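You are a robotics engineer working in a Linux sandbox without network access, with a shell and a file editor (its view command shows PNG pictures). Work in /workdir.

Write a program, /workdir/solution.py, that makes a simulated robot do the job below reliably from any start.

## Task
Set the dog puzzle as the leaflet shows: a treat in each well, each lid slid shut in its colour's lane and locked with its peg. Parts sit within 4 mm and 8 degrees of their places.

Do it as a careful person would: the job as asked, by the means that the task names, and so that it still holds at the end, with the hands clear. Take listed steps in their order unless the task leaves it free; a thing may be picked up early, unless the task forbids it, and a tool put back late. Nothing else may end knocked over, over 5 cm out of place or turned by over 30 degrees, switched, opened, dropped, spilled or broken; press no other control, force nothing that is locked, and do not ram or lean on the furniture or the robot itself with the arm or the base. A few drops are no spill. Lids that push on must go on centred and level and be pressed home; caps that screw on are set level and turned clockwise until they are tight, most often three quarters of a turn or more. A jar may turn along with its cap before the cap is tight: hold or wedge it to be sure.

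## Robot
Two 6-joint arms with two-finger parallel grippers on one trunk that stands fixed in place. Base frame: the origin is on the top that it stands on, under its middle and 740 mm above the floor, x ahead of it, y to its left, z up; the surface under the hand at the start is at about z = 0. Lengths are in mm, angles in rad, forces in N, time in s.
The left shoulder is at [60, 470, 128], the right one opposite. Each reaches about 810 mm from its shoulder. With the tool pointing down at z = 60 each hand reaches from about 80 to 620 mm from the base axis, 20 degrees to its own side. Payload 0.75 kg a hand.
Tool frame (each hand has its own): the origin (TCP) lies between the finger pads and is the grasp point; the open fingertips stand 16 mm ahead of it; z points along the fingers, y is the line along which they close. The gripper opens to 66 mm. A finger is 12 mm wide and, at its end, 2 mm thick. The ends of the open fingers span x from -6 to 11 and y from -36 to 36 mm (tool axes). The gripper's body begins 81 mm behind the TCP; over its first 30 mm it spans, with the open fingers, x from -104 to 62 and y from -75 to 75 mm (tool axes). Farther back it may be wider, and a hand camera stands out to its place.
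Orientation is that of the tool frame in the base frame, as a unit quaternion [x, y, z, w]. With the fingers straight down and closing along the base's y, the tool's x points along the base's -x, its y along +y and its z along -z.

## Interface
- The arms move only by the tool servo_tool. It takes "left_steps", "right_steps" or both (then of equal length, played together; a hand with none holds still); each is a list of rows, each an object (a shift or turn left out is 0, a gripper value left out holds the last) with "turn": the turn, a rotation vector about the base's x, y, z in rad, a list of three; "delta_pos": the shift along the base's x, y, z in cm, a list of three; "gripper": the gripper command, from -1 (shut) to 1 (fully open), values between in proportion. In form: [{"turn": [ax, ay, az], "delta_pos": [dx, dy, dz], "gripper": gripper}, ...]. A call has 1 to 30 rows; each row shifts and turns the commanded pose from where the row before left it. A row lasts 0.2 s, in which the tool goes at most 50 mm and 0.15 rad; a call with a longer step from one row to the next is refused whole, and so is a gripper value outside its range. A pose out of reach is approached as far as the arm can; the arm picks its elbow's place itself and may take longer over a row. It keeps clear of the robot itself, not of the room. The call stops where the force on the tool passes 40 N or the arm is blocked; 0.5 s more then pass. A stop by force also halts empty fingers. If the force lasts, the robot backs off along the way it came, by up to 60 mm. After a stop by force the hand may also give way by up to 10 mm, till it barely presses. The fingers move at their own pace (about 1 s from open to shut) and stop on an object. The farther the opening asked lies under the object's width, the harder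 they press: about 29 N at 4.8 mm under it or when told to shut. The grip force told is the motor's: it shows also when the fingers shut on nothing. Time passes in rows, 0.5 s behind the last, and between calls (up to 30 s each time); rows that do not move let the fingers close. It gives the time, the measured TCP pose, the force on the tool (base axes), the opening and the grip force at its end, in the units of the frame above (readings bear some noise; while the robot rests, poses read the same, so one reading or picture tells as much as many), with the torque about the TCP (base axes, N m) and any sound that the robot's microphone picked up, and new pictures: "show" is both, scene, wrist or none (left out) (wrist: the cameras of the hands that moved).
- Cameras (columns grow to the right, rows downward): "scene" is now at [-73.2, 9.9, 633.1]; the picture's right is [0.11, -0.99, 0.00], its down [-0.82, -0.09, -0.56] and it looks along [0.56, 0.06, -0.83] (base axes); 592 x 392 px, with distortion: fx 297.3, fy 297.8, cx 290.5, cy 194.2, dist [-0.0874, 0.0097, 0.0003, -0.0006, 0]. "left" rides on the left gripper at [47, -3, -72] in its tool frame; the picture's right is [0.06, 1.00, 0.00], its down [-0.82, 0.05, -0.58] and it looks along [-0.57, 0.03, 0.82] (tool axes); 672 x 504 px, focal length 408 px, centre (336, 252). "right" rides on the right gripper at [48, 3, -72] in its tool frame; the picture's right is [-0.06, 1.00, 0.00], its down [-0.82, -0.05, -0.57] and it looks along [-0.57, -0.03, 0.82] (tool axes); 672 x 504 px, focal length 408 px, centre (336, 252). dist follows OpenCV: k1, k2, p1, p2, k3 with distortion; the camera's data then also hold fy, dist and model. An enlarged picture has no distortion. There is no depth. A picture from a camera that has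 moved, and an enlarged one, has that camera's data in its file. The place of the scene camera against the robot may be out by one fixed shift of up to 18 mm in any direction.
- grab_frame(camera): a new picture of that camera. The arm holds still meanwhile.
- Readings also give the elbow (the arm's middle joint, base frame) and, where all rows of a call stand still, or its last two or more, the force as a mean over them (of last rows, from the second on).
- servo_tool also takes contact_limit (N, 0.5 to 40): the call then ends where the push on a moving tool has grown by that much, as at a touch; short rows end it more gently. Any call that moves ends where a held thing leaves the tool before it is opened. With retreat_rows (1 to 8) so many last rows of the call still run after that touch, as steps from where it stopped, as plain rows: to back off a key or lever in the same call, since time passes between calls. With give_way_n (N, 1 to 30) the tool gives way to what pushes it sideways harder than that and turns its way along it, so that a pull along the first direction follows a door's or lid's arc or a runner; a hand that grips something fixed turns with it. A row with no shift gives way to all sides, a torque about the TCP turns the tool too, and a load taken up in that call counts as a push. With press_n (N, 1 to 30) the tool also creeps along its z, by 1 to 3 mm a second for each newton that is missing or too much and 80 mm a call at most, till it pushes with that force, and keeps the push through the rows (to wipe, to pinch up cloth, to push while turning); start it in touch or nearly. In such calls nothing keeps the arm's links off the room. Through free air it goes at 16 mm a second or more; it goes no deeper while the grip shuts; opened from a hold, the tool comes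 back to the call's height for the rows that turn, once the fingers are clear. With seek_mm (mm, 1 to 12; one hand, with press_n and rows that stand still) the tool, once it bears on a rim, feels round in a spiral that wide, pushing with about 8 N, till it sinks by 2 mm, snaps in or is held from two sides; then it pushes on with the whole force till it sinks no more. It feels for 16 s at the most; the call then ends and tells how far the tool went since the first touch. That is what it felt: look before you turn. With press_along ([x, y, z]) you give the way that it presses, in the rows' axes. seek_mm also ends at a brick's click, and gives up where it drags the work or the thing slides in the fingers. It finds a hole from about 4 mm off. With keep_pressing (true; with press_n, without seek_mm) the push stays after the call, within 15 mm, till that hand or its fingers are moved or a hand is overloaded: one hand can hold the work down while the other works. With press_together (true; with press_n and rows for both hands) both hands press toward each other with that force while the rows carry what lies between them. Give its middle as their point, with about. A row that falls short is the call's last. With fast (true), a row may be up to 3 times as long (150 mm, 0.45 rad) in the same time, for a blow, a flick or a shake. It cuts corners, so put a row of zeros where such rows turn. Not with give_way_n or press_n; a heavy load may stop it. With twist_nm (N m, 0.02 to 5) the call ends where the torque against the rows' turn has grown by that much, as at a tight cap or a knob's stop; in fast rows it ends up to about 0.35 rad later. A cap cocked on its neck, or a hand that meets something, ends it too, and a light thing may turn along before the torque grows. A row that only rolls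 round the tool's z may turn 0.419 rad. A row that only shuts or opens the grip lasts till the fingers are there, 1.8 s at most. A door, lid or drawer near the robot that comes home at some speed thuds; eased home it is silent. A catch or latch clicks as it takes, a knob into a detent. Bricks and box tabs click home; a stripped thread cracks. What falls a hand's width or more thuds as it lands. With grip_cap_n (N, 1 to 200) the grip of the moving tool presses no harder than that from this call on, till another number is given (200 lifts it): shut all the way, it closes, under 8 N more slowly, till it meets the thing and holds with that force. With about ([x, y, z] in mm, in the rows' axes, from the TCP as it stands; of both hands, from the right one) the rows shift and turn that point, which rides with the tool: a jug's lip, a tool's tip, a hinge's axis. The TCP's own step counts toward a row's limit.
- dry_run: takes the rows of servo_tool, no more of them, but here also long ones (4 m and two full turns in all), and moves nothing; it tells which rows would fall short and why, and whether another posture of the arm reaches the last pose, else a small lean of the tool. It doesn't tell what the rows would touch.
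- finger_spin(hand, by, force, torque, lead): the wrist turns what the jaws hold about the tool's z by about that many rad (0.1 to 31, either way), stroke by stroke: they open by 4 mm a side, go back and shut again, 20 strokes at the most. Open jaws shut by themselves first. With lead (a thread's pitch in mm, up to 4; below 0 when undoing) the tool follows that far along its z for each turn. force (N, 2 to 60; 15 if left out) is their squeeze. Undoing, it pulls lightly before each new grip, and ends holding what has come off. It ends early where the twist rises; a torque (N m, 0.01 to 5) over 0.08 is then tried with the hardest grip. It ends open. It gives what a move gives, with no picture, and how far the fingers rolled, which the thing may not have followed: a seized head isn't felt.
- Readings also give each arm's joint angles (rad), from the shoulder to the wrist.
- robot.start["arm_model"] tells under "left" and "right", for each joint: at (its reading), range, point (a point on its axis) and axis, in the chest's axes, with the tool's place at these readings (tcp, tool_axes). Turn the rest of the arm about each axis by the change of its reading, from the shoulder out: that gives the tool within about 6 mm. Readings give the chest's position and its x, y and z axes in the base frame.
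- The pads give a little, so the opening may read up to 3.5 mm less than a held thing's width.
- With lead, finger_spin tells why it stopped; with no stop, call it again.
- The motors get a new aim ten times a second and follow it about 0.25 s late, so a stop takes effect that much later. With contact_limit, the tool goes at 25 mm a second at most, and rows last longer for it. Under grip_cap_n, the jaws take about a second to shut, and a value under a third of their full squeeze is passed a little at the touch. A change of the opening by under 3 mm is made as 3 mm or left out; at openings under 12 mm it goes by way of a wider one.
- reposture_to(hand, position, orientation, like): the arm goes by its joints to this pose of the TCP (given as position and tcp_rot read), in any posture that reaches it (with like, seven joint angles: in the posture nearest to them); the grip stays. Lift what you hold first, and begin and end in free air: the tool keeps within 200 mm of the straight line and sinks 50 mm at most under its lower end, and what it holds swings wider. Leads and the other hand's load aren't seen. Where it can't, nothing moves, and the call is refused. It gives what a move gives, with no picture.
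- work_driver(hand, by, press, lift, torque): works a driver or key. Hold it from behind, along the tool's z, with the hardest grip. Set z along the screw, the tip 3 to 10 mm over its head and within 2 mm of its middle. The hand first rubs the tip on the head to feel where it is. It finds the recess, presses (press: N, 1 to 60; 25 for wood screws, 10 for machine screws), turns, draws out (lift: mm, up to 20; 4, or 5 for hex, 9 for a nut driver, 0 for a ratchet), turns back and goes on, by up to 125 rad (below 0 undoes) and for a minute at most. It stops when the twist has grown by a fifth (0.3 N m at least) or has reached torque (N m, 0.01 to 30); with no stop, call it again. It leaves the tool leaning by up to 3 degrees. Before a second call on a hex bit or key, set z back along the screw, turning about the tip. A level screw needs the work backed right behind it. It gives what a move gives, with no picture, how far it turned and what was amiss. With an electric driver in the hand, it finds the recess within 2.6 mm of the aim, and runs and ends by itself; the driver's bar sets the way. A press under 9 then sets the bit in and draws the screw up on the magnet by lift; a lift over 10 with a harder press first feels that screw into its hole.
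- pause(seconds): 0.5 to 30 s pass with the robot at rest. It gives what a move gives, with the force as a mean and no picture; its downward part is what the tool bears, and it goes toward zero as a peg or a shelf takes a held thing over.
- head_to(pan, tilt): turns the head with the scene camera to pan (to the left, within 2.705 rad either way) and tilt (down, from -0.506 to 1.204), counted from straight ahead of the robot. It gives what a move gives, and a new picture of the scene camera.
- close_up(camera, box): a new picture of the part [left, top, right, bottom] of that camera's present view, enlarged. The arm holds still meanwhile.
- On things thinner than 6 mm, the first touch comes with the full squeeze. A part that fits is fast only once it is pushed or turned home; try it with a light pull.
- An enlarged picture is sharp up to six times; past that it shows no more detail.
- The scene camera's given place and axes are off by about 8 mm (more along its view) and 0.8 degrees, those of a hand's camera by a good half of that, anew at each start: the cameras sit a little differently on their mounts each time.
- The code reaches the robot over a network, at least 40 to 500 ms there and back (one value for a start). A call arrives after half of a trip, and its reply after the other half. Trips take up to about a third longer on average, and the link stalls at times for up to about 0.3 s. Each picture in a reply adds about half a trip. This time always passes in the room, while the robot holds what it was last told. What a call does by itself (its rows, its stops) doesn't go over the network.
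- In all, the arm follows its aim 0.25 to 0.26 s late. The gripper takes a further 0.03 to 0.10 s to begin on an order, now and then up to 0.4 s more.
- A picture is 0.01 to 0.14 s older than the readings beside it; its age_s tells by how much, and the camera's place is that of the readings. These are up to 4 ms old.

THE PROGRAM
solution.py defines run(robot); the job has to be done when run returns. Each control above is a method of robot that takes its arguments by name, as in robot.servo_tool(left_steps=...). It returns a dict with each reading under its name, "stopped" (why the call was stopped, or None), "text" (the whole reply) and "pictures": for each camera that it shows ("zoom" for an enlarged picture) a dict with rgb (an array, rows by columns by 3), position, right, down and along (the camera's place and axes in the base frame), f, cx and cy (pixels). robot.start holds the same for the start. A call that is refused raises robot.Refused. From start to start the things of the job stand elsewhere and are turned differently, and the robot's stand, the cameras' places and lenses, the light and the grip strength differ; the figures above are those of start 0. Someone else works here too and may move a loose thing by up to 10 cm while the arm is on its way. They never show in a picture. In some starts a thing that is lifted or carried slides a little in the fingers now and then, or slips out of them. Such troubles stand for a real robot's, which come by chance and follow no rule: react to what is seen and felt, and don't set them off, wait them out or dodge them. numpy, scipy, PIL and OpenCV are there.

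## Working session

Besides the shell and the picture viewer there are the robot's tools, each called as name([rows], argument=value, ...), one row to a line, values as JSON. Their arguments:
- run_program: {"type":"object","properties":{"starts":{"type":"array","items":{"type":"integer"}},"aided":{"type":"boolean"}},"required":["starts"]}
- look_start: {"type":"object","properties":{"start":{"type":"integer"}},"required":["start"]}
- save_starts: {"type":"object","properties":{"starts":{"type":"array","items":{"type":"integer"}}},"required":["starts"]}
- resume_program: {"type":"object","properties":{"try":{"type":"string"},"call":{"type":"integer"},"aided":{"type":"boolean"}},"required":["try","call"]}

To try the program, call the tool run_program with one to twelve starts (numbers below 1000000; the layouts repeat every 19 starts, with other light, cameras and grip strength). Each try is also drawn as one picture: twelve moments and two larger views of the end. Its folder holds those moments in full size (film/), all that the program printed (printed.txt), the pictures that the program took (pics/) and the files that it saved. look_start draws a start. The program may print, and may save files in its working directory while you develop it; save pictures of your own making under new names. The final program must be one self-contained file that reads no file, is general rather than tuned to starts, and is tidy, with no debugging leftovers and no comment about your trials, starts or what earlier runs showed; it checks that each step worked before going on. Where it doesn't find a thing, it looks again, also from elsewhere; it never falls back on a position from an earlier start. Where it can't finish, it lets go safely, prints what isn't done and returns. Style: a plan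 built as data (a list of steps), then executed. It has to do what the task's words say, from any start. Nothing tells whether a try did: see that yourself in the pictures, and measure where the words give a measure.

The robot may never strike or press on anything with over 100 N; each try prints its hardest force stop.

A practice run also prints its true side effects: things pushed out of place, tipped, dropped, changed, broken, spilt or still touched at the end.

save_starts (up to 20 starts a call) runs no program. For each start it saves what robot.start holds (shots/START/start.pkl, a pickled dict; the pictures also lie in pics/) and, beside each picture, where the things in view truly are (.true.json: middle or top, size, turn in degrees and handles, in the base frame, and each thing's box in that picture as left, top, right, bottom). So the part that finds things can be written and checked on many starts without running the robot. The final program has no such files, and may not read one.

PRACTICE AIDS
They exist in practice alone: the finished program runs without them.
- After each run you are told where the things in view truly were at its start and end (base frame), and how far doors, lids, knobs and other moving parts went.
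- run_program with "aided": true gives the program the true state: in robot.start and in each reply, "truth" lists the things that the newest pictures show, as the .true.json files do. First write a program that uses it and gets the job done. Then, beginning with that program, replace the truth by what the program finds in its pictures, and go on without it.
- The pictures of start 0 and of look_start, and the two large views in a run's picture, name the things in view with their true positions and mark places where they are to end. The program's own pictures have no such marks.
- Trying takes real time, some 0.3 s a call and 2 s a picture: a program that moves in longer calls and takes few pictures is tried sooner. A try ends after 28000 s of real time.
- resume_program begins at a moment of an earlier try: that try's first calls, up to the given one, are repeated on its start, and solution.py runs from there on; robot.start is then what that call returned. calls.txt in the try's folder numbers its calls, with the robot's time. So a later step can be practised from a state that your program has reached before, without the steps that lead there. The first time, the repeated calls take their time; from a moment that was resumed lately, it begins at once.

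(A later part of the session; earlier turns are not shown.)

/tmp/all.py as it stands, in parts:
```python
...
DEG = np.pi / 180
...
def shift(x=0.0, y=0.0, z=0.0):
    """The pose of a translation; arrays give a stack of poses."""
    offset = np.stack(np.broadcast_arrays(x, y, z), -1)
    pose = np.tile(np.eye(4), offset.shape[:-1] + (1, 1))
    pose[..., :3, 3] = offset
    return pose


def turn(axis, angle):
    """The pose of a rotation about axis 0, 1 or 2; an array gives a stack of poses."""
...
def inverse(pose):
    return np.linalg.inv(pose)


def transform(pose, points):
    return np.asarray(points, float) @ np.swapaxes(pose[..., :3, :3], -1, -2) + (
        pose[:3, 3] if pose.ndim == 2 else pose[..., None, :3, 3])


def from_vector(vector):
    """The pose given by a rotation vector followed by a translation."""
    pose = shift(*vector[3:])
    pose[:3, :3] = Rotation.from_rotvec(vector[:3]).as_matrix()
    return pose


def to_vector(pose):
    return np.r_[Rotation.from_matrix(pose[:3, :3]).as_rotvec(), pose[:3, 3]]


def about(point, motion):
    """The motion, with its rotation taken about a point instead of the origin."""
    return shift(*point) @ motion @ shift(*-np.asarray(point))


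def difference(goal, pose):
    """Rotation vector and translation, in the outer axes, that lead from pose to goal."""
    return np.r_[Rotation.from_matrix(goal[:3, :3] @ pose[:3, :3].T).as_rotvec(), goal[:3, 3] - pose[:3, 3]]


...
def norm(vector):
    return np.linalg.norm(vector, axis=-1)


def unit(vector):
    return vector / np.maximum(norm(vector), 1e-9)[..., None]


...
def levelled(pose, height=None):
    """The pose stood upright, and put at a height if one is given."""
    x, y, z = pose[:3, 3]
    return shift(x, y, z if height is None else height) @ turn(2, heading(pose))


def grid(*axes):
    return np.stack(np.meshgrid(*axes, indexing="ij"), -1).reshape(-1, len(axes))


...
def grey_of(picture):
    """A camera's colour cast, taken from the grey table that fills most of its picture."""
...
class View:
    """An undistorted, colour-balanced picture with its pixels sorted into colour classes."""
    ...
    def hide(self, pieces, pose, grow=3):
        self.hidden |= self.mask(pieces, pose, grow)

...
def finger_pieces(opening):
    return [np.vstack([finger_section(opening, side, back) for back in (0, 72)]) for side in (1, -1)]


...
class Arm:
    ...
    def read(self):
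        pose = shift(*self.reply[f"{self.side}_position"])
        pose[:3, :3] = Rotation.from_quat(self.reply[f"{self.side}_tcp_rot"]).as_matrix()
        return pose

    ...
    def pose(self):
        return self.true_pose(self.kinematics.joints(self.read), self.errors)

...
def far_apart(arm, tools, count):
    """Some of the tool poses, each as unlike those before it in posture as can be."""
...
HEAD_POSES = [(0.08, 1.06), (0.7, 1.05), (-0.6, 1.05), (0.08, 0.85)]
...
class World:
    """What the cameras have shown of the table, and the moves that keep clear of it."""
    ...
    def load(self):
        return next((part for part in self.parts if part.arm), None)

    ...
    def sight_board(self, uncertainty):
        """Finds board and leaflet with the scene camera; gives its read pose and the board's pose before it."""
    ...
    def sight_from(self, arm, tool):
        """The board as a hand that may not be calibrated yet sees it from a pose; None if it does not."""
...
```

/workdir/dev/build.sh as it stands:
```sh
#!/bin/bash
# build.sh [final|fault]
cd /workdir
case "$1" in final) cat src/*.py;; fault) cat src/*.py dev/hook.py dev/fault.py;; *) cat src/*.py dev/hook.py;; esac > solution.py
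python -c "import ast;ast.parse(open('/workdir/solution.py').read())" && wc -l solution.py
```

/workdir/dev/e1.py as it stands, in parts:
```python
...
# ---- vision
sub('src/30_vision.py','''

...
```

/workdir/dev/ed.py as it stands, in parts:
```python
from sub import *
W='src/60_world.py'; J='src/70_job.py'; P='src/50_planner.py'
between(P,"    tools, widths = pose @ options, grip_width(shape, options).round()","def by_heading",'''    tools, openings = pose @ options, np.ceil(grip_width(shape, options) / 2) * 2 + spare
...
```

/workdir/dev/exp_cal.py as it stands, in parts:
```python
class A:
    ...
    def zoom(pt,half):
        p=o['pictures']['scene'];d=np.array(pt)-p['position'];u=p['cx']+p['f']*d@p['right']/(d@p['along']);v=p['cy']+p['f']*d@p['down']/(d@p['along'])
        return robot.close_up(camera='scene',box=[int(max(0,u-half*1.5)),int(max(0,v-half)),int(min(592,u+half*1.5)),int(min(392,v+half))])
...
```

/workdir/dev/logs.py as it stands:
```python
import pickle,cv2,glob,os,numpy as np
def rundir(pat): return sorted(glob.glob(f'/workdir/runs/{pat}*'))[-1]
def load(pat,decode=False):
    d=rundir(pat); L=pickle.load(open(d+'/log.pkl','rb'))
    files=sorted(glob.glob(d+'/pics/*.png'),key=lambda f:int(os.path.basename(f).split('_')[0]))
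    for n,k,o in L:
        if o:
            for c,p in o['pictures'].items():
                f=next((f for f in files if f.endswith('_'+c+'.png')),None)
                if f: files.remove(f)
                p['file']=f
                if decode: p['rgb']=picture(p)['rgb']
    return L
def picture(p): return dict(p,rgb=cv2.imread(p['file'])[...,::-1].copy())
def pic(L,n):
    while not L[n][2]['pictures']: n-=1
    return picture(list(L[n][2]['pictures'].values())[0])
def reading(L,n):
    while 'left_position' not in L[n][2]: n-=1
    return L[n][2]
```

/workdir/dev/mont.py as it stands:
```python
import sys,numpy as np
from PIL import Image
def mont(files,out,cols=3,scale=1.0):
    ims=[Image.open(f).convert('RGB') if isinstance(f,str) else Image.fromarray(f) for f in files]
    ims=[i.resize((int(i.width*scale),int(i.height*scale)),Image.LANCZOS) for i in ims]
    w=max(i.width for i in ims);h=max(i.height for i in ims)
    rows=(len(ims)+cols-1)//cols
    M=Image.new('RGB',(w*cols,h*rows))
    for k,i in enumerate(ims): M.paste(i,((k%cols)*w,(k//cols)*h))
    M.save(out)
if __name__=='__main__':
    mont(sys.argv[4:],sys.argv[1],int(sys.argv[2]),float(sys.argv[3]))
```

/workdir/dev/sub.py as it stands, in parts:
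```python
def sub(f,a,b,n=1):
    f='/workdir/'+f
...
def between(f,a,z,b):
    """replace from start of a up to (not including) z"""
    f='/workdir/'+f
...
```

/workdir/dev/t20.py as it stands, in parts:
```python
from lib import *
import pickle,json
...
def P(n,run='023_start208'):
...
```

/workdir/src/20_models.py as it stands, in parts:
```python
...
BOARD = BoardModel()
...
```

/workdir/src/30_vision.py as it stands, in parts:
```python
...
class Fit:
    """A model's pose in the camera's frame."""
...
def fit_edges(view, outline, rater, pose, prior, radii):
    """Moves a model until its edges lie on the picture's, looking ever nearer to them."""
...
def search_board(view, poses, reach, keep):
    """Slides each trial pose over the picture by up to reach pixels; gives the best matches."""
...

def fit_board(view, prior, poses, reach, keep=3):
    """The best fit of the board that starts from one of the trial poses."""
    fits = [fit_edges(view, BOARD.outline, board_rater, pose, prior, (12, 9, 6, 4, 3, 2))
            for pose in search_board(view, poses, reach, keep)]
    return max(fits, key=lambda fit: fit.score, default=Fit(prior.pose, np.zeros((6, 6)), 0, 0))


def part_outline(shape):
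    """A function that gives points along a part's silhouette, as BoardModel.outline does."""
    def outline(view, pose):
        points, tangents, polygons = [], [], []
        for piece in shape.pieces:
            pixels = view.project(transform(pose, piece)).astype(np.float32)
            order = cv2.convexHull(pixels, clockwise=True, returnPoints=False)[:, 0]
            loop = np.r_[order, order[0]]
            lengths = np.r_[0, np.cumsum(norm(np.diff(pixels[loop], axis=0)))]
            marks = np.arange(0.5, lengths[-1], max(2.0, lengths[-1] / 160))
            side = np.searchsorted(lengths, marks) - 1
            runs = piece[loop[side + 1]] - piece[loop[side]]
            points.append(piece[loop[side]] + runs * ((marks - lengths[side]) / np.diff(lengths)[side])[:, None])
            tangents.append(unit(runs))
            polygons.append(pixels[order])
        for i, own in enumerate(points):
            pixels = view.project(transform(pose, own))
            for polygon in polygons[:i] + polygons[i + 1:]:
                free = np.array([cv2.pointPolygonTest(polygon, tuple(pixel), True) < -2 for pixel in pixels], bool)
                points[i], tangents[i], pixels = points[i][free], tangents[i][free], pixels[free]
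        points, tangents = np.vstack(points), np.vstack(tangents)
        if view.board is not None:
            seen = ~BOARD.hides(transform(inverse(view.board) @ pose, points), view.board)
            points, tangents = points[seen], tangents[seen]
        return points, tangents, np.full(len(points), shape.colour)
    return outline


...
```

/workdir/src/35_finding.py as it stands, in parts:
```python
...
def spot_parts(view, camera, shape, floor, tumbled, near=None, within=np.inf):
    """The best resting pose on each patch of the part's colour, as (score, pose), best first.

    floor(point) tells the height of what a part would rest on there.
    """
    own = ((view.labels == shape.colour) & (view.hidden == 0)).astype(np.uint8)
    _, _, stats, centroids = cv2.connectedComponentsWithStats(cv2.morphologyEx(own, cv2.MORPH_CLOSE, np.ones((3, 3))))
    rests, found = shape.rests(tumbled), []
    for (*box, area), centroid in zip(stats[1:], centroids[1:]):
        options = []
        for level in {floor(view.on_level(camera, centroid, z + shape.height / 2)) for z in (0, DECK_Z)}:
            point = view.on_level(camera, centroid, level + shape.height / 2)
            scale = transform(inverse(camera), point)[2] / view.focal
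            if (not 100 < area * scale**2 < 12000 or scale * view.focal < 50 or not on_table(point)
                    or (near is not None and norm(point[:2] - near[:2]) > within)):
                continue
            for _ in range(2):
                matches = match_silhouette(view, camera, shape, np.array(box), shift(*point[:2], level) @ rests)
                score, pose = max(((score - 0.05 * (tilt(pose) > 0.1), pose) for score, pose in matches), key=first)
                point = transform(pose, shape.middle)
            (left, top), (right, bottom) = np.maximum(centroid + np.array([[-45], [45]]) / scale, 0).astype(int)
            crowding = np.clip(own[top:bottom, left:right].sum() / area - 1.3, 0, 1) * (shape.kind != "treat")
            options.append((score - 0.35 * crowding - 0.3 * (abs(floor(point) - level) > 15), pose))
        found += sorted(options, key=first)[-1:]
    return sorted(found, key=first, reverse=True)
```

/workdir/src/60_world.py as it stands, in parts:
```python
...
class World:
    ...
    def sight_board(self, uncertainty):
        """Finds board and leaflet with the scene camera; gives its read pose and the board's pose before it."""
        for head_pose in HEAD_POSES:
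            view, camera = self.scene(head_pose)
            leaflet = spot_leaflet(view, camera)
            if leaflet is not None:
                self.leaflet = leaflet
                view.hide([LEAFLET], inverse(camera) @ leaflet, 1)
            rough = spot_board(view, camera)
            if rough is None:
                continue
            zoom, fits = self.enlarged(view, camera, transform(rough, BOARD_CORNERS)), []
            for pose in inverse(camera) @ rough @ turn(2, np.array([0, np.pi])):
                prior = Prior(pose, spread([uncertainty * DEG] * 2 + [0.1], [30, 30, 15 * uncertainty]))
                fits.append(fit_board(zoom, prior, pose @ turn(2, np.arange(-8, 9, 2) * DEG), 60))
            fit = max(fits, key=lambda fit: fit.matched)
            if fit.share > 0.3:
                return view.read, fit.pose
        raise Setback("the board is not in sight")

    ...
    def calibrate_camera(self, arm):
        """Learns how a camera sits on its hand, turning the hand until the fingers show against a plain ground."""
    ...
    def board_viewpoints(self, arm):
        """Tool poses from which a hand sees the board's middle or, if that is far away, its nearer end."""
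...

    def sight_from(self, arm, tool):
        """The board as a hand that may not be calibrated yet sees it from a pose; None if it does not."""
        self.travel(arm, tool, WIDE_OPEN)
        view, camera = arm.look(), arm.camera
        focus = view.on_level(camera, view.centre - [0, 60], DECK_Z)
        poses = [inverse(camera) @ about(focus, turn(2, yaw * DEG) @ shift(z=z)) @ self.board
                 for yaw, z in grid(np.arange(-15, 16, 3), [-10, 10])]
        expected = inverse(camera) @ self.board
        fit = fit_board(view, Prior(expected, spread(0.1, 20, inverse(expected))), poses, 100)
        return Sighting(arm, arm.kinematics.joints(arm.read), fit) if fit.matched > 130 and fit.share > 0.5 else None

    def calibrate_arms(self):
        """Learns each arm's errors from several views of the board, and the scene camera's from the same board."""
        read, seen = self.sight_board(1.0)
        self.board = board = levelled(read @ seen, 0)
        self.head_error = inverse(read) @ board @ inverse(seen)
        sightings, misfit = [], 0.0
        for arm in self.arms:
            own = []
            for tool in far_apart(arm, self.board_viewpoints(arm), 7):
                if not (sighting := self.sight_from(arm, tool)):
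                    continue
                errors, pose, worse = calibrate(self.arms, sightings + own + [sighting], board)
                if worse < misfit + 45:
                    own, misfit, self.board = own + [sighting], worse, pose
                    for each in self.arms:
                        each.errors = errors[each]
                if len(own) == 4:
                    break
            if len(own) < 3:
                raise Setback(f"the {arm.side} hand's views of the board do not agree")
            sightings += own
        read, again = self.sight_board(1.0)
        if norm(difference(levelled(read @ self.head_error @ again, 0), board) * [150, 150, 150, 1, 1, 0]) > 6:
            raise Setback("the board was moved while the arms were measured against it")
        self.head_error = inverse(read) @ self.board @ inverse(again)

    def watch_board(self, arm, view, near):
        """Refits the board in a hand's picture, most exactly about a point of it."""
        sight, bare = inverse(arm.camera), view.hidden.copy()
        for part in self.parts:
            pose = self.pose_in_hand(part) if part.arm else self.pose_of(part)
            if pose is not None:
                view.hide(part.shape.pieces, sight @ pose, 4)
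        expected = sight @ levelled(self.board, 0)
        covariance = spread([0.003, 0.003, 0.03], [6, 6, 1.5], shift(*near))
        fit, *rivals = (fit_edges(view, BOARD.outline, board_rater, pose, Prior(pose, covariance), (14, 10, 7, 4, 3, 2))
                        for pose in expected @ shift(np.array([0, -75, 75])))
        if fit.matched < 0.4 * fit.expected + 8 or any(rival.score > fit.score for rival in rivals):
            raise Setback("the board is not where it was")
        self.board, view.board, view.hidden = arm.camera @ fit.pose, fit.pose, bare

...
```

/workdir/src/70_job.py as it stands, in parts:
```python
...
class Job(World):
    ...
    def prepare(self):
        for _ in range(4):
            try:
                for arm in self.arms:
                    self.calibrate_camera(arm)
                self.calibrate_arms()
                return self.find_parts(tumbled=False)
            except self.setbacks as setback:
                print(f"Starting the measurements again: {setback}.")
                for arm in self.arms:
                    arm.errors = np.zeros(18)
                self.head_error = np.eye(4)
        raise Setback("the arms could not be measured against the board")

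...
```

View /workdir/dev/m.png

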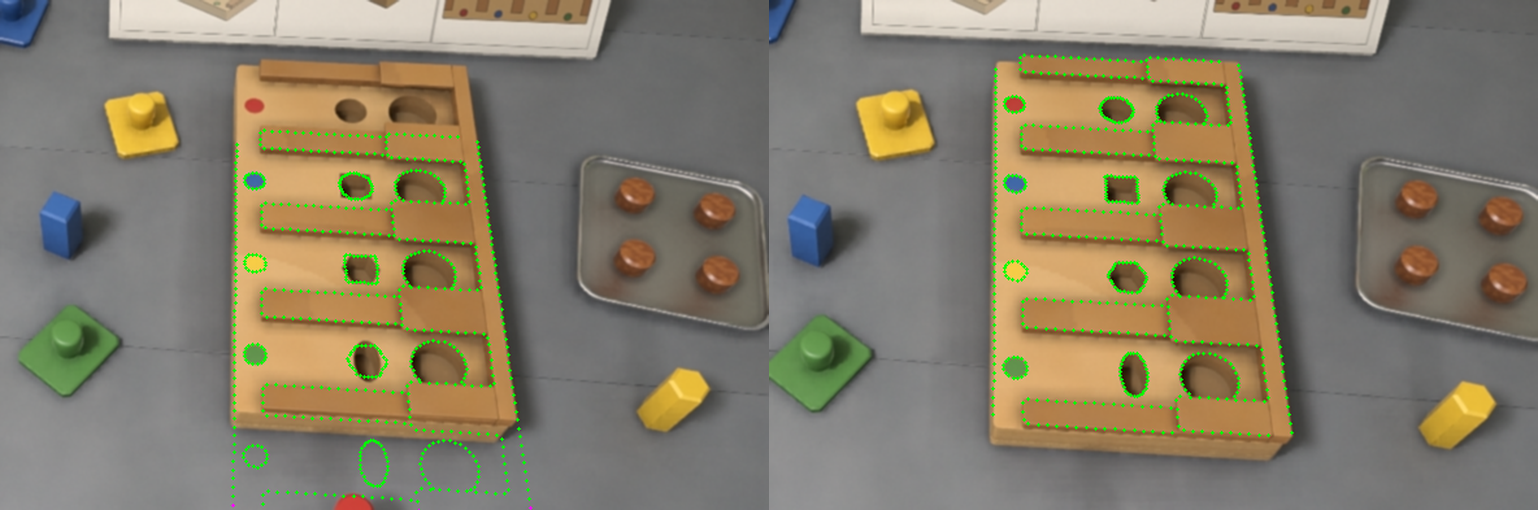

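```bash
cd /workdir; sed -n 1,166p src/20_models.py | grep -nE "^[A-Z_, ]+=" ; cat dev/sub.py; cat > dev/t25.py <<'EOF'
from lib import *
from t20 import P
import os,sys,time
rng=np.random.default_rng(int(sys.argv[1])); part=int(sys.argv[2])
runs=sorted(r for r in os.listdir('../runs') if int(r[:3])>=19 and glob.glob(f'../runs/{r}/pics/*zoom.png'))[part::2]
class Rb:
    def head_to(s,**k): return {'pictures':{'scene':s.scene}}
    def close_up(s,**k): return {'pictures':{'zoom':s.zoom}}
def world(run,scene,zoom):
    w=World.__new__(World); w.robot=Rb(); w.robot.scene=scene; w.robot.zoom=zoom; w.arms=[]; w.parts=[]; w.leaflet=None
    w.grey=grey_of(P('000_scene',run)); w.head_error=np.eye(4); w.head_poses=HEAD_POSES[:1]; return w
HEAD_POSES[:]=HEAD_POSES[:1]
bad=n=0;t0=time.time()
for run in runs:
    z=sorted(glob.glob(f'../runs/{run}/pics/*zoom.png'))[1 if len(glob.glob(f'../runs/{run}/pics/*zoom.png'))>1 else 0]
    k=int(os.path.basename(z)[:3])
    try: scene,zoom=P(f'{k-1:03d}_scene',run),P(f'{k:03d}_zoom',run)
    except Exception as e: continue
    w=world(run,scene,zoom); read,seen=w.sight_board(1.0)
    err=inverse(read)@levelled(read@seen,0)@inverse(seen); w.head_error=err; read,seen=w.sight_board(1.0)
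    err=inverse(read)@levelled(read@seen,0)@inverse(seen)
    for j in range(3):
        d=unit(rng.normal(size=3))*18
        w.head_error=err@from_vector(np.r_[rng.normal(size=3)*0.8*DEG,rng.normal(size=3)*[7,7,14]+d]); n+=1
        try:
            _,s=w.sight_board(1.0); e=to_vector(inverse(seen)@s)
            if norm(e[3:])>4 or norm(e[:3])>1.2*DEG: bad+=1; print(run,'off',e[:3]/DEG,e[3:],'dz %.0f'%(read@w.head_error@seen)[2,3],flush=True)
        except Setback: bad+=1; print(run,'not found',flush=True)
print('bad',bad,'of',n,'%.0f s'%(time.time()-t0))
EOF
cd dev; (OMP_NUM_THREADS=1 python t25.py 1 0 > /tmp/a0.txt 2>&1 &  OMP_NUM_THREADS=1 python t25.py 2 1 > /tmp/a1.txt 2>&1; wait); cat /tmp/a0.txt /tmp/a1.txt
```

```text
3:OTHER, RED, BLUE, YELLOW, GREEN, BROWN, WOOD, DARK, GLARE = range(9)
4:COLOUR_NAMES = {RED: "red", BLUE: "blue", YELLOW: "yellow", GREEN: "green"}
7:LANE_X = {RED: -112.5, BLUE: -37.5, YELLOW: 37.5, GREEN: 112.5}
8:BOARD_HALF = np.array([156.0, 92.0])
9:DECK_Z, RAIL_Z, LIP_Z = 30.2, 37.7, 42.0
10:LANE_HALF, GAP_HALF = 26.3, 20.1
11:DOT_Y, RAIL_Y, HOLE_Y, LIP_Y, WELL_Y, WALL_Y = -78.0, -74.0, -0.95, 21.9, 48.1, 80.0
12:DOT_RADIUS, WELL_RADIUS = 7.85, 18.95
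13:FLOOR_Z = 10.0              # of the wells and the holes
14:LID_SHUT_Y, LID_LAID_Y = 50.0, -20.0
91:YAWS = 24                   # headings tried per full turn; a round part has that many equal positions
92:PLATE_HEIGHT, KNOB_RADIUS = 6.6, 10.8
93:ON_SIDE = [turn(1, 90 * DEG)]
94:TREAT = Shape("treat", BROWN, [prism(disc(12.8), 0, 16, (2.0, 1.8))], 16.0, YAWS, ON_SIDE,
97:LIDS = {colour: Shape("lid", colour, [prism(plate_section, 0, PLATE_HEIGHT, (0.8, 0.9)),
102:PEGS = {colour: Shape("peg", colour, [prism(lambda grow, c=colour: peg_section(c, grow), 0, 52, (1.8, 1.8))],
108:LEAFLET = np.array([[x, y, z] for x in (-210, 210) for y, z in ((-92, 0), (55, 265), (96, 0))], float)
110:HOLE, RIM, RAIL, DOT = range(4)
163:BOARD = BoardModel()
164:BOARD_CORNERS = grid(*zip([*-BOARD_HALF, 0], [*BOARD_HALF, LIP_Z]))
def sub(f,a,b,n=1):
    f='/workdir/'+f
    s=open(f).read(); assert s.count(a)>=1,(f,a); open(f,'w').write(s.replace(a,b) if n==0 else s.replace(a,b,n))
def between(f,a,z,b):
    """replace from start of a up to (not including) z"""
    f='/workdir/'+f
    s=open(f).read(); i=s.index(a); j=s.index(z,i+1) if z else len(s); open(f,'w').write(s[:i]+b+s[j:])
021_start120 not found
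bad 1 of 90 113 s
019_start104 off [ 0.01 -0.28 -0.12] [75.82 -0.5   1.3 ] dz -31
020_start118 off [0.24 0.02 0.06] [-75.     0.01  -0.06] dz -24
021_start127 off [ 0.    0.1  -0.02] [75.41 -0.11 -0.66] dz 28
bad 3 of 90 114 s
```

```bash
cd /workdir/dev; python - <<'EOF'
from sub import *
between('src/30_vision.py','def fit_board(','def part_outline(','''def fit_board(view, prior, poses, reach, keep=3):
    """The best fit of the board that starts from one of the trial poses; its lanes may be taken for each other."""
    def best(starts):
        fits = [fit_edges(view, BOARD.outline, board_rater, pose, prior, (12, 9, 6, 4, 3, 2)) for pose in starts]
        return max(fits, key=lambda fit: fit.score, default=Fit(prior.pose, np.zeros((6, 6)), 0, 0))

    return best(best(search_board(view, poses, reach, keep)).pose @ LANE_SLIPS)


''')
sub('src/20_models.py','BOARD_HALF = np.array','LANE_SLIPS = shift(np.array([0.0, -75.0, 75.0]))    # the board itself, and shifted by a lane to either side\nBOARD_HALF = np.array')
sub('src/60_world.py','for pose in expected @ shift(np.array([0, -75, 75])))','for pose in expected @ LANE_SLIPS)')
sub('src/60_world.py','''                fits.append(fit_board(zoom, prior, pose @ turn(2, np.arange(-8, 9, 2) * DEG), 60))
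''','''                trials = [shift(*depth * uncertainty * unit(pose[:3, 3])) @ pose @ turn(2, yaw * DEG)
                          for yaw, depth in grid(np.arange(-8, 9, 2), [-28, 0, 28])]
                fits.append(fit_board(zoom, prior, trials, 80))
''')
sub('src/60_world.py','''        read, seen = self.sight_board(1.0)
        self.board = board = levelled(read @ seen, 0)
        self.head_error = inverse(read) @ board @ inverse(seen)
        sightings, misfit = [], 0.0
''','''        for _ in range(2):
            read, seen = self.sight_board(1.0)
            self.board = board = levelled(read @ seen, 0)
            self.head_error = inverse(read) @ board @ inverse(seen)
        sightings, misfit = [], 0.0
''')
EOF
sed -i 's/for j in range(3)/for j in range(5)/' t25.py
(OMP_NUM_THREADS=1 python t25.py 1 0 > /tmp/a0.txt 2>&1 &  OMP_NUM_THREADS=1 python t25.py 2 1 > /tmp/a1.txt 2>&1; wait); cat /tmp/a0.txt /tmp/a1.txt; cat t_mc.py
```

```text
bad 0 of 150 249 s
bad 0 of 150 246 s
from t_plan import *
def foot(j,but):
    P=[(transform(p.pose,p.shape.corners)[:,:2]) for p in j.parts if p is not but and p.shape is not TREAT]
    if but!='board': P.append(transform(j.board,BOARD_CORNERS)[:,:2])
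    if j.leaflet is not None: P.append(transform(j.leaflet,LEAFLET)[:,:2])
    P.append(j.dish+ellipse(70,70)); P.append(ellipse(60,60)); P+=[a.kinematics.shoulder[:2]+ellipse(110,110) for a in j.arms]
    return [cv2.convexHull(p.astype(np.float32)) for p in P]
def free(pts,F,m):
    c=pts.mean(0); h=cv2.convexHull((pts+unit(pts-c)*m).astype(np.float32))
    return all(cv2.intersectConvexConvex(h,f)[0]<=0 for f in F) and all(on_table(p) for p in pts)
rng=np.random.default_rng(int(sys.argv[1]))
for rep in range(3):
  for i in range(19):
    j=setup(i); s=f'{i}:'; mode=rep%3
    if mode==0:
        for _ in range(30):
            a=rng.uniform(0,6.28); B=shift(*rng.uniform(50,100)*np.array([np.cos(a),np.sin(a)]))@j.board
            if free(transform(B,BOARD_CORNERS)[:,:2],foot(j,'board'),5): j.board=B; s+='B%s'%B[:2,3].round(); break
    else:
        for p in j.parts[4:]:
            for _ in range(30):
                a=rng.uniform(0,6.28); B=shift(*rng.uniform(50,100)*np.array([np.cos(a),np.sin(a)]))@p.pose
                if free(transform(B,p.shape.corners)[:,:2],foot(j,p),15): p.pose=B; break
    for st in j.plan:
        if st.action=='slide_lid':
            [p for p in j.parts if p.shape is st.shape][0].seat=st.place;continue
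        ps=[p for p in j.parts if p.shape is st.shape and p.seat is None and p.pose is not None]
        if not ps: continue
        p=j.choose_part(st); at=p.pose[:2,3].round()
        for k in range(3):
            try: r=sim_step(j,p,st); break
            except Setback as e: r='FAIL'
        if k or 'NOROOM' in r or 'LOOP' in r: s+=f' [{p.shape} {st.lane} {at} k{k} {r} d{min(norm(at-a.kinematics.shoulder[:2]) for a in j.arms):.0f}]'
        p.seat=st.place;p.pose=None;p.arm=None
    print(s,flush=True)
```

```bash
cd /workdir/dev; cat > t26.py <<'EOF'
from lib import *
from t20 import P
import os,sys,time
rng=np.random.default_rng(int(sys.argv[1])); part=int(sys.argv[2])
st=pickle.load(open('../shots/208/start.pkl','rb')) if 'pickle' in dir() else __import__('pickle').load(open('../shots/208/start.pkl','rb'))
runs=sorted(r for r in os.listdir('../runs') if int(r[:3]) in (23,28) and r not in('023_start208','028_start408'))[part::2]
class Rb:
    def head_to(s,**k): return {'pictures':{'scene':s.scene}}
    def close_up(s,**k): return {'pictures':{'zoom':s.zoom}}
class FakeArm:
    class kinematics:
        joints=staticmethod(lambda r:None)
    read=None
    def look(s): return s.view
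HEAD_POSES[:]=HEAD_POSES[:1]
cnt={'ok':0,'none':0,'wrong':0,'ref none':0};t0=time.time()
for run in runs:
    names=sorted(os.path.basename(f)[:-4] for f in glob.glob(f'../runs/{run}/pics/*.png'))
    zs=[i for i,n in enumerate(names) if 'zoom' in n]
    w=World.__new__(World); w.robot=Rb(); w.robot.scene=P(names[zs[0]-1],run); w.robot.zoom=P(names[zs[0]],run); w.arms=[]; w.parts=[]; w.leaflet=None
    w.grey=grey_of(P('000_scene',run)); w.head_error=np.eye(4); w.travel=lambda *a:None
    read,seen=w.sight_board(1.0); w.board=levelled(read@seen,0)
    for n in names[zs[0]+1:zs[1]-1]:
        side=n[4:]; a=FakeArm(); p=P(n,run); a.view=View(p,grey_of(P([m for m in names if side in m][1],run)))
        eye=from_vector(np.array({'left':[-.4897,-.4615,1.4595,47.4,-2.8,-71.7],'right':[-.468,-.498,1.574,47.7,3,-71.8]}[side]))
        a.view.hide(finger_pieces(66),inverse(eye),14); a.camera=a.view.read
        ref=w.sight_from(a,None)
        if not ref: cnt['ref none']+=1; print(run,n,'ref none'); continue
        exact=w.board@inverse(ref.fit.pose); e=difference(exact,a.view.read)
        if norm(e[3:])>50: print(run,n,'ref far',e[:3]/DEG,e[3:],ref.fit.matched,ref.fit.expected)
        for j in range(2):
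            wr=transform(exact@inverse(eye),[0,0,-200])
            a.camera=shift(*rng.normal(size=3)*9)@about(wr,from_vector(np.r_[rng.normal(size=3)*3.5*DEG,0,0,0]))@exact
            s=w.sight_from(a,None)
            if not s: cnt['none']+=1; continue
            d=to_vector(inverse(ref.fit.pose)@s.fit.pose)
            if norm(d[3:])>8: cnt['wrong']+=1; print(run,n,'wrong',d[3:],s.fit.matched,s.fit.expected,'ref',ref.fit.matched,ref.fit.expected,flush=True)
            else: cnt['ok']+=1
print(cnt,'%.0f s'%(time.time()-t0))
EOF
(OMP_NUM_THREADS=1 python t26.py 1 0 > /tmp/a0.txt 2>&1 &  OMP_NUM_THREADS=1 python t26.py 2 1 > /tmp/a1.txt 2>&1; wait); cat /tmp/a0.txt /tmp/a1.txt
```

```text
023_start204 029_right ref none
023_start204 031_right ref none
023_start218 010_left ref none
023_start218 012_left ref none
028_start401 030_right wrong [150.07   0.15   0.31] 231 431 ref 428 471
028_start405 012_left wrong [75.03  0.17 -0.06] 319 562 ref 547 575
{'ok': 153, 'none': 13, 'wrong': 2, 'ref none': 4} 106 s
023_start202 025_right ref far [ 1.72 -1.39  2.41] [ -8.68  98.8  -12.26] 147 225
023_start202 025_right wrong [74.9  -0.08  0.02] 329 351 ref 147 225
023_start202 025_right wrong [74.9  -0.07  0.01] 333 351 ref 147 225
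023_start202 034_right ref none
023_start209 012_left wrong [74.77 -0.14  0.16] 327 526 ref 517 545
023_start209 030_right ref none
{'ok': 153, 'none': 16, 'wrong': 3, 'ref none': 2} 107 s
```

```bash
cd /workdir/dev; python - <<'EOF'
from sub import *
sub('src/20_models.py','LANE_SLIPS = shift(np.array([0.0, -75.0, 75.0]))    # the board itself, and shifted by a lane to either side\n','LANE_SLIPS = shift(75.0 * np.array([0, -1, 1, -2, 2, -3, 3]))      # shifts of the board by whole lanes\n')
sub('src/60_world.py','for pose in expected @ LANE_SLIPS)','for pose in expected @ LANE_SLIPS[:3])')
sub('src/60_world.py','''    def calibrate_arms(self):
        """Learns each arm's errors from several views of the board, and the scene camera's from the same board."""
''','''    def calibrate_arms(self, first_view):
        """Learns each arm's errors from several views of the board, and the scene camera's from the same board."""
''')
sub('src/60_world.py','for tool in far_apart(arm, self.board_viewpoints(arm), 7):','for tool in np.roll(far_apart(arm, self.board_viewpoints(arm), 7), -first_view, 0):')
sub('src/70_job.py','''        for _ in range(4):
            try:
                for arm in self.arms:
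                    self.calibrate_camera(arm)
                self.calibrate_arms()''','''        for failed in range(5):
            try:
                for arm in self.arms:
                    self.calibrate_camera(arm)
                self.calibrate_arms(first_view=failed)''')
EOF
(OMP_NUM_THREADS=1 python t26.py 1 0 > /tmp/a0.txt 2>&1 &  OMP_NUM_THREADS=1 python t26.py 2 1 > /tmp/a1.txt 2>&1; wait); cat /tmp/a0.txt /tmp/a1.txt; cd ../runs; python ../dev/mont.py ../dev/m.png 3 0.7 023_start204/pics/029_right.png 023_start204/pics/031_right.png 023_start218/pics/010_left.png 023_start218/pics/012_left.png 023_start202/pics/034_right.png 023_start209/pics/030_right.png
```

```text
023_start204 029_right ref none
023_start204 031_right ref none
023_start218 010_left ref none
023_start218 012_left ref none
028_start401 030_right wrong [150.07   0.15   0.31] 231 431 ref 428 471
028_start405 012_left wrong [75.03  0.17 -0.06] 319 562 ref 547 575
{'ok': 153, 'none': 13, 'wrong': 2, 'ref none': 4} 129 s
023_start202 025_right ref far [ 1.72 -1.39  2.41] [ -8.68  98.8  -12.26] 147 225
023_start202 025_right wrong [74.9  -0.08  0.02] 329 351 ref 147 225
023_start202 025_right wrong [74.9  -0.07  0.01] 333 351 ref 147 225
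023_start202 034_right ref none
023_start209 012_left wrong [74.77 -0.14  0.16] 327 526 ref 517 545
023_start209 030_right ref none
028_start402 016_left wrong [146.72  -2.1    1.71] 182 306 ref 478 501
{'ok': 153, 'none': 15, 'wrong': 4, 'ref none': 2} 130 s
```

View /workdir/dev/m.png

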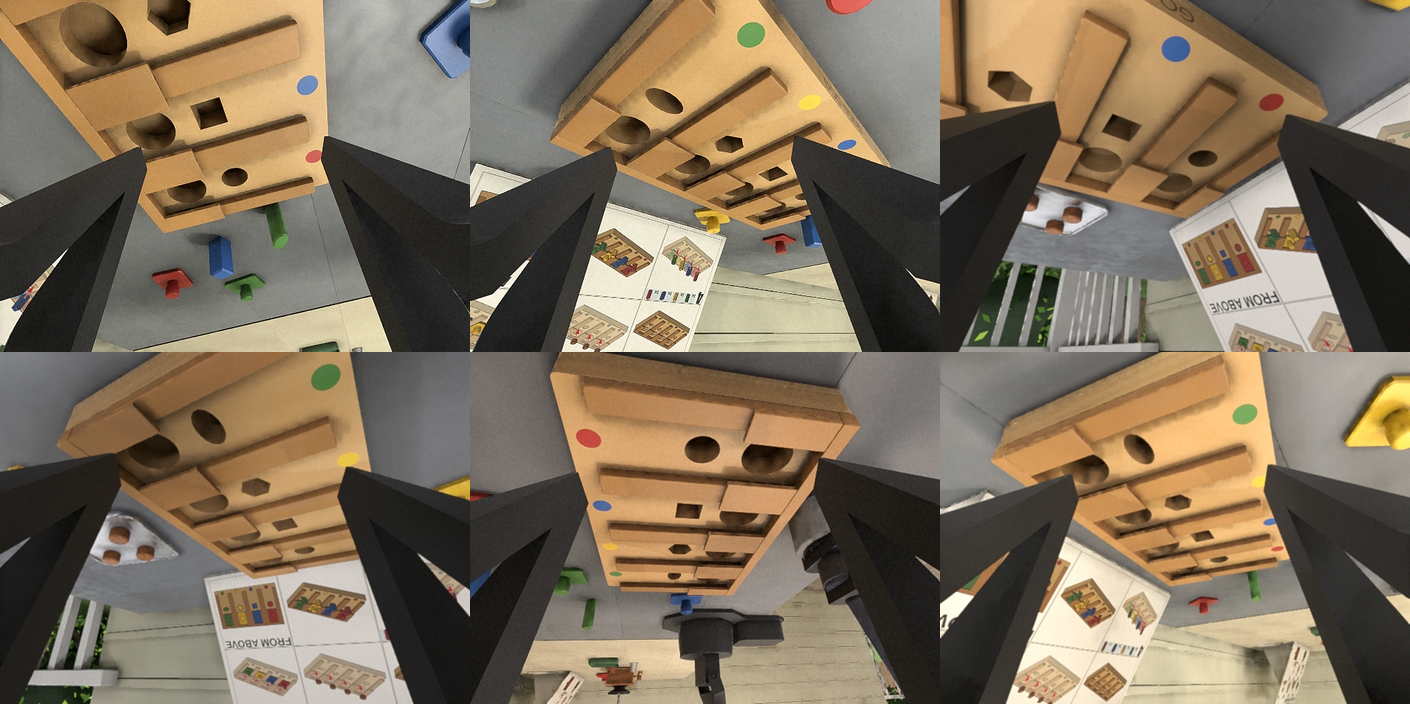

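```bash
cd /workdir/dev; python - <<'EOF'
from sub import *
between('src/30_vision.py','def fit_board(','def part_outline(','''def fit_board(view, prior, poses, reach):
    """The best fit of the board that starts from one of the trial poses; its lanes may be taken for each other."""
    def best(starts):
        fits = [fit_edges(view, BOARD.outline, board_rater, pose, prior, (16, 12, 9, 6, 4, 3, 2)) for pose in starts]
        return max(fits, key=lambda fit: fit.score, default=Fit(prior.pose, np.zeros((6, 6)), 0, 0))

    fit = best(search_board(view, poses, reach, 8))
    for _ in range(3):
        if fit.share < 0.85:
            fit = best(fit.pose @ LANE_SLIPS)
    return fit


''')
sub('src/60_world.py','for yaw, z in grid(np.arange(-15, 16, 3), [-10, 10])]','for yaw, z in grid(np.arange(-15, 16, 3), [-24, -8, 8, 24])]')
EOF
(OMP_NUM_THREADS=1 python t26.py 1 0 > /tmp/a0.txt 2>&1 &  OMP_NUM_THREADS=1 python t26.py 2 1 > /tmp/a1.txt 2>&1; wait); cat /tmp/a0.txt /tmp/a1.txt
```

```text
023_start218 012_left ref none
{'ok': 171, 'none': 3, 'wrong': 0, 'ref none': 1} 200 s
028_start402 036_right wrong [-74.54  -0.07   0.12] 307 595 ref 545 595
{'ok': 168, 'none': 7, 'wrong': 1, 'ref none': 0} 202 s
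```

```bash
cd /workdir/dev; sed -e 's/for j in range(2)/print("S %.2f %d %s %s"%(ref.fit.share,ref.fit.matched,run,n))\n        for j in range(0)/' -e 's/in (23,28) and r not in/in (19,20,21,23,28) and r not in/' t26.py > t27.py; (OMP_NUM_THREADS=1 python t27.py 1 0 > /tmp/a0.txt 2>&1 &  OMP_NUM_THREADS=1 python t27.py 2 1 > /tmp/a1.txt 2>&1; wait); cat /tmp/a0.txt /tmp/a1.txt | grep -v '^S' | tail -20; cat /tmp/a0.txt /tmp/a1.txt | grep -c '^S';  cat /tmp/a0.txt /tmp/a1.txt | grep '^S' | sort | head -14; (OMP_NUM_THREADS=1 timeout 330 python t25.py 3 0 > /tmp/a0.txt 2>&1 &  OMP_NUM_THREADS=1 timeout 330 python t25.py 4 1 > /tmp/a1.txt 2>&1; wait); cat /tmp/a0.txt /tmp/a1.txt
```

```text
019_start110 025_left ref none
023_start218 012_left ref none
{'ok': 0, 'none': 0, 'wrong': 0, 'ref none': 2} 243 s
020_start106 028_right ref none
021_start125 032_right ref none
{'ok': 0, 'none': 0, 'wrong': 0, 'ref none': 2} 246 s
412
S 0.56 245 021_start125 021_left
S 0.83 332 028_start405 036_right
S 0.83 386 028_start402 028_right
S 0.83 447 019_start115 031_right
S 0.85 367 020_start117 032_right
S 0.85 445 023_start210 029_right
S 0.86 367 020_start101 030_right
S 0.86 515 028_start400 035_right
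S 0.87 306 020_start107 025_right
S 0.87 424 028_start400 021_left
S 0.88 361 021_start128 036_right
S 0.88 379 028_start409 032_right
S 0.88 401 023_start214 015_left
S 0.88 414 028_start410 009_left
```

```bash
cd /workdir/dev; python - <<'EOF'
from sub import *
sub('src/60_world.py','fit.matched > 130 and fit.share > 0.5 else None','fit.matched > 130 and fit.share > 0.68 else None')
EOF
sed -i 's/for j in range(5)/for j in range(3)/' t25.py; (OMP_NUM_THREADS=1 python t25.py 3 0 > /tmp/a0.txt 2>&1 &  OMP_NUM_THREADS=1 python t25.py 4 1 > /tmp/a1.txt 2>&1; wait); cat /tmp/a0.txt /tmp/a1.txt; grep -n "keep" ../src/*.py | head; ./build.sh final; cd ..; awk 'length>120' solution.py; python /tmp/unused.py; md5sum solution.py
```

```text
bad 0 of 90 441 s
bad 0 of 90 434 s
../src/30_vision.py:34:    tint = pixels / np.maximum(pixels.mean(1, keepdims=True), 1)
../src/30_vision.py:235:def search_board(view, poses, reach, keep):
../src/30_vision.py:254:    return [pose for _, pose in sorted(results, key=lambda result: -result[0])[:keep]]
../src/30_vision.py:302:        inner, outer = (norm((side + 3) / (side + 3).sum(2, keepdims=True) - PAINTS[kinds[0]]) for side in sides)
../src/40_arm.py:180:        """Goes along a line to the goal in strides, keeping the tip on that line.
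../src/60_world.py:27:    """What the cameras have shown of the table, and the moves that keep clear of it."""
../src/60_world.py:52:        """All that a hand has to keep clear of."""
1970 solution.py
unused def __str__
unused const Y
outline unused {'view'}
rate unused {'steps'}
attr never read set()
undefined set()
49d6b0876a8a3fa58b25571ebad927bd  solution.py
```

```bash
cd /workdir/dev; cat > t28.py <<'EOF'
from lib import *
from t20 import P
import os,sys,time
part=int(sys.argv[1])
runs=sorted(r for r in os.listdir('../runs') if int(r[:3])>=17 and len(glob.glob(f'../runs/{r}/pics/*zoom.png'))>2 and r not in('023_start208','028_start408'))[part::2]
class Rb:
    def head_to(s,**k): return {'pictures':{'scene':s.scene}}
    def close_up(s,**k): return {'pictures':{'zoom':s.zoom}}
HEAD_POSES[:]=HEAD_POSES[:1]
fb=fit_board; last=[]
def fit_board(*a):
    f=fb(*a); last.append(f); return f
for run in runs:
    zs=[int(os.path.basename(z)[:3]) for z in sorted(glob.glob(f'../runs/{run}/pics/*zoom.png'))]
    w=World.__new__(World); w.robot=Rb(); w.arms=[]; w.parts=[]; w.leaflet=None; w.grey=grey_of(P('000_scene',run)); w.head_error=np.eye(4); s=run
    for i,k in enumerate([zs[1]]+zs[2:][-2:]):
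        try: w.robot.scene,w.robot.zoom=P(f'{k-1:03d}_scene',run),P(f'{k:03d}_zoom',run)
        except Exception: s+=' nopic'; continue
        try: read,seen=w.sight_board(1.0 if i==0 else 0.3)
        except Setback: s+=' NONE'; continue
        if i==0: B=levelled(read@seen,0); w.head_error=inverse(read)@B@inverse(seen)
        else:
            d=to_vector(inverse(B)@read@w.head_error@seen); s+=' | %.0f %.0f %.0fdeg sh %.2f'%(d[3],d[4],d[2]/DEG,max(last[-2:],key=lambda f:f.matched).share)
    print(s,flush=True)
EOF
(OMP_NUM_THREADS=1 python t28.py 0 > /tmp/a0.txt 2>&1 &  OMP_NUM_THREADS=1 python t28.py 1 > /tmp/a1.txt 2>&1; wait); cat /tmp/a0.txt /tmp/a1.txt
```

```text
Traceback (most recent call last):
  File "/workdir/dev/t28.py", line 23, in <module>
    d=to_vector(inverse(B)@read@w.head_error@seen); s+=' | %.0f %.0f %.0fdeg sh %.2f'%(d[3],d[4],d[2]/DEG,max(last[-2:],key=lambda f:f.matched).share)
                                                                                                          ~~~^^^^^^^^^^^^^^^^^^^^^^^^^^^^^^^^^^
ValueError: max() iterable argument is empty
Traceback (most recent call last):
  File "/workdir/dev/t28.py", line 23, in <module>
    d=to_vector(inverse(B)@read@w.head_error@seen); s+=' | %.0f %.0f %.0fdeg sh %.2f'%(d[3],d[4],d[2]/DEG,max(last[-2:],key=lambda f:f.matched).share)
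                                                                                                          ~~~^^^^^^^^^^^^^^^^^^^^^^^^^^^^^^^^^^
ValueError: max() iterable argument is empty
```

```bash
cd /workdir/dev; sed -i 's/^for run in runs:/import lib; lib.fit_board=fit_board\nfor run in runs:/' t28.py; (OMP_NUM_THREADS=1 python t28.py 0 > /tmp/a0.txt 2>&1 &  OMP_NUM_THREADS=1 python t28.py 1 > /tmp/a1.txt 2>&1; wait); cat /tmp/a0.txt /tmp/a1.txt
```

```text
017_start38 | -1 -1 1deg sh 0.71 | -1 -1 1deg sh 0.67
018_start40 | 0 0 -0deg sh 0.66 | 0 0 -0deg sh 0.62
018_start58 | -1 -1 -0deg sh 0.70 | -1 -0 -0deg sh 0.64
020_start108 | 0 -0 -0deg sh 0.90
021_start119 | 0 0 -0deg sh 0.97
021_start128 | 0 -0 0deg sh 0.92
022_start45 | -0 -0 -0deg sh 0.66 | -0 0 -0deg sh 0.56
022_start50 | 0 0 -0deg sh 0.60 | 0 0 -0deg sh 0.56
023_start206 | -0 0 -0deg sh 0.83
023_start218 | 0 1 -0deg sh 0.85
028_start405 | 0 -0 -0deg sh 0.99
017_start39 | -1 -0 0deg sh 0.64 | -1 -0 0deg sh 0.65
018_start42 | 0 0 0deg sh 0.69 | 0 0 0deg sh 0.66
019_start109 | 44 -0 1deg sh 0.99
020_start111 | -0 -0 -0deg sh 0.97
021_start123 | -0 0 0deg sh 0.91
022_start43 | 1 2 -0deg sh 0.71 | 0 1 -1deg sh 0.63
022_start47 | -0 0 0deg sh 0.64 | -0 0 0deg sh 0.59
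023_start200 | 0 0 -0deg sh 0.99
023_start210 | -0 0 0deg sh 0.63 | -0 0 0deg sh 0.62
027_start210 | 0 -0 -0deg sh 0.95 | 0 -0 0deg sh 0.80
028_start406 | -0 -0 -0deg sh 0.96
```

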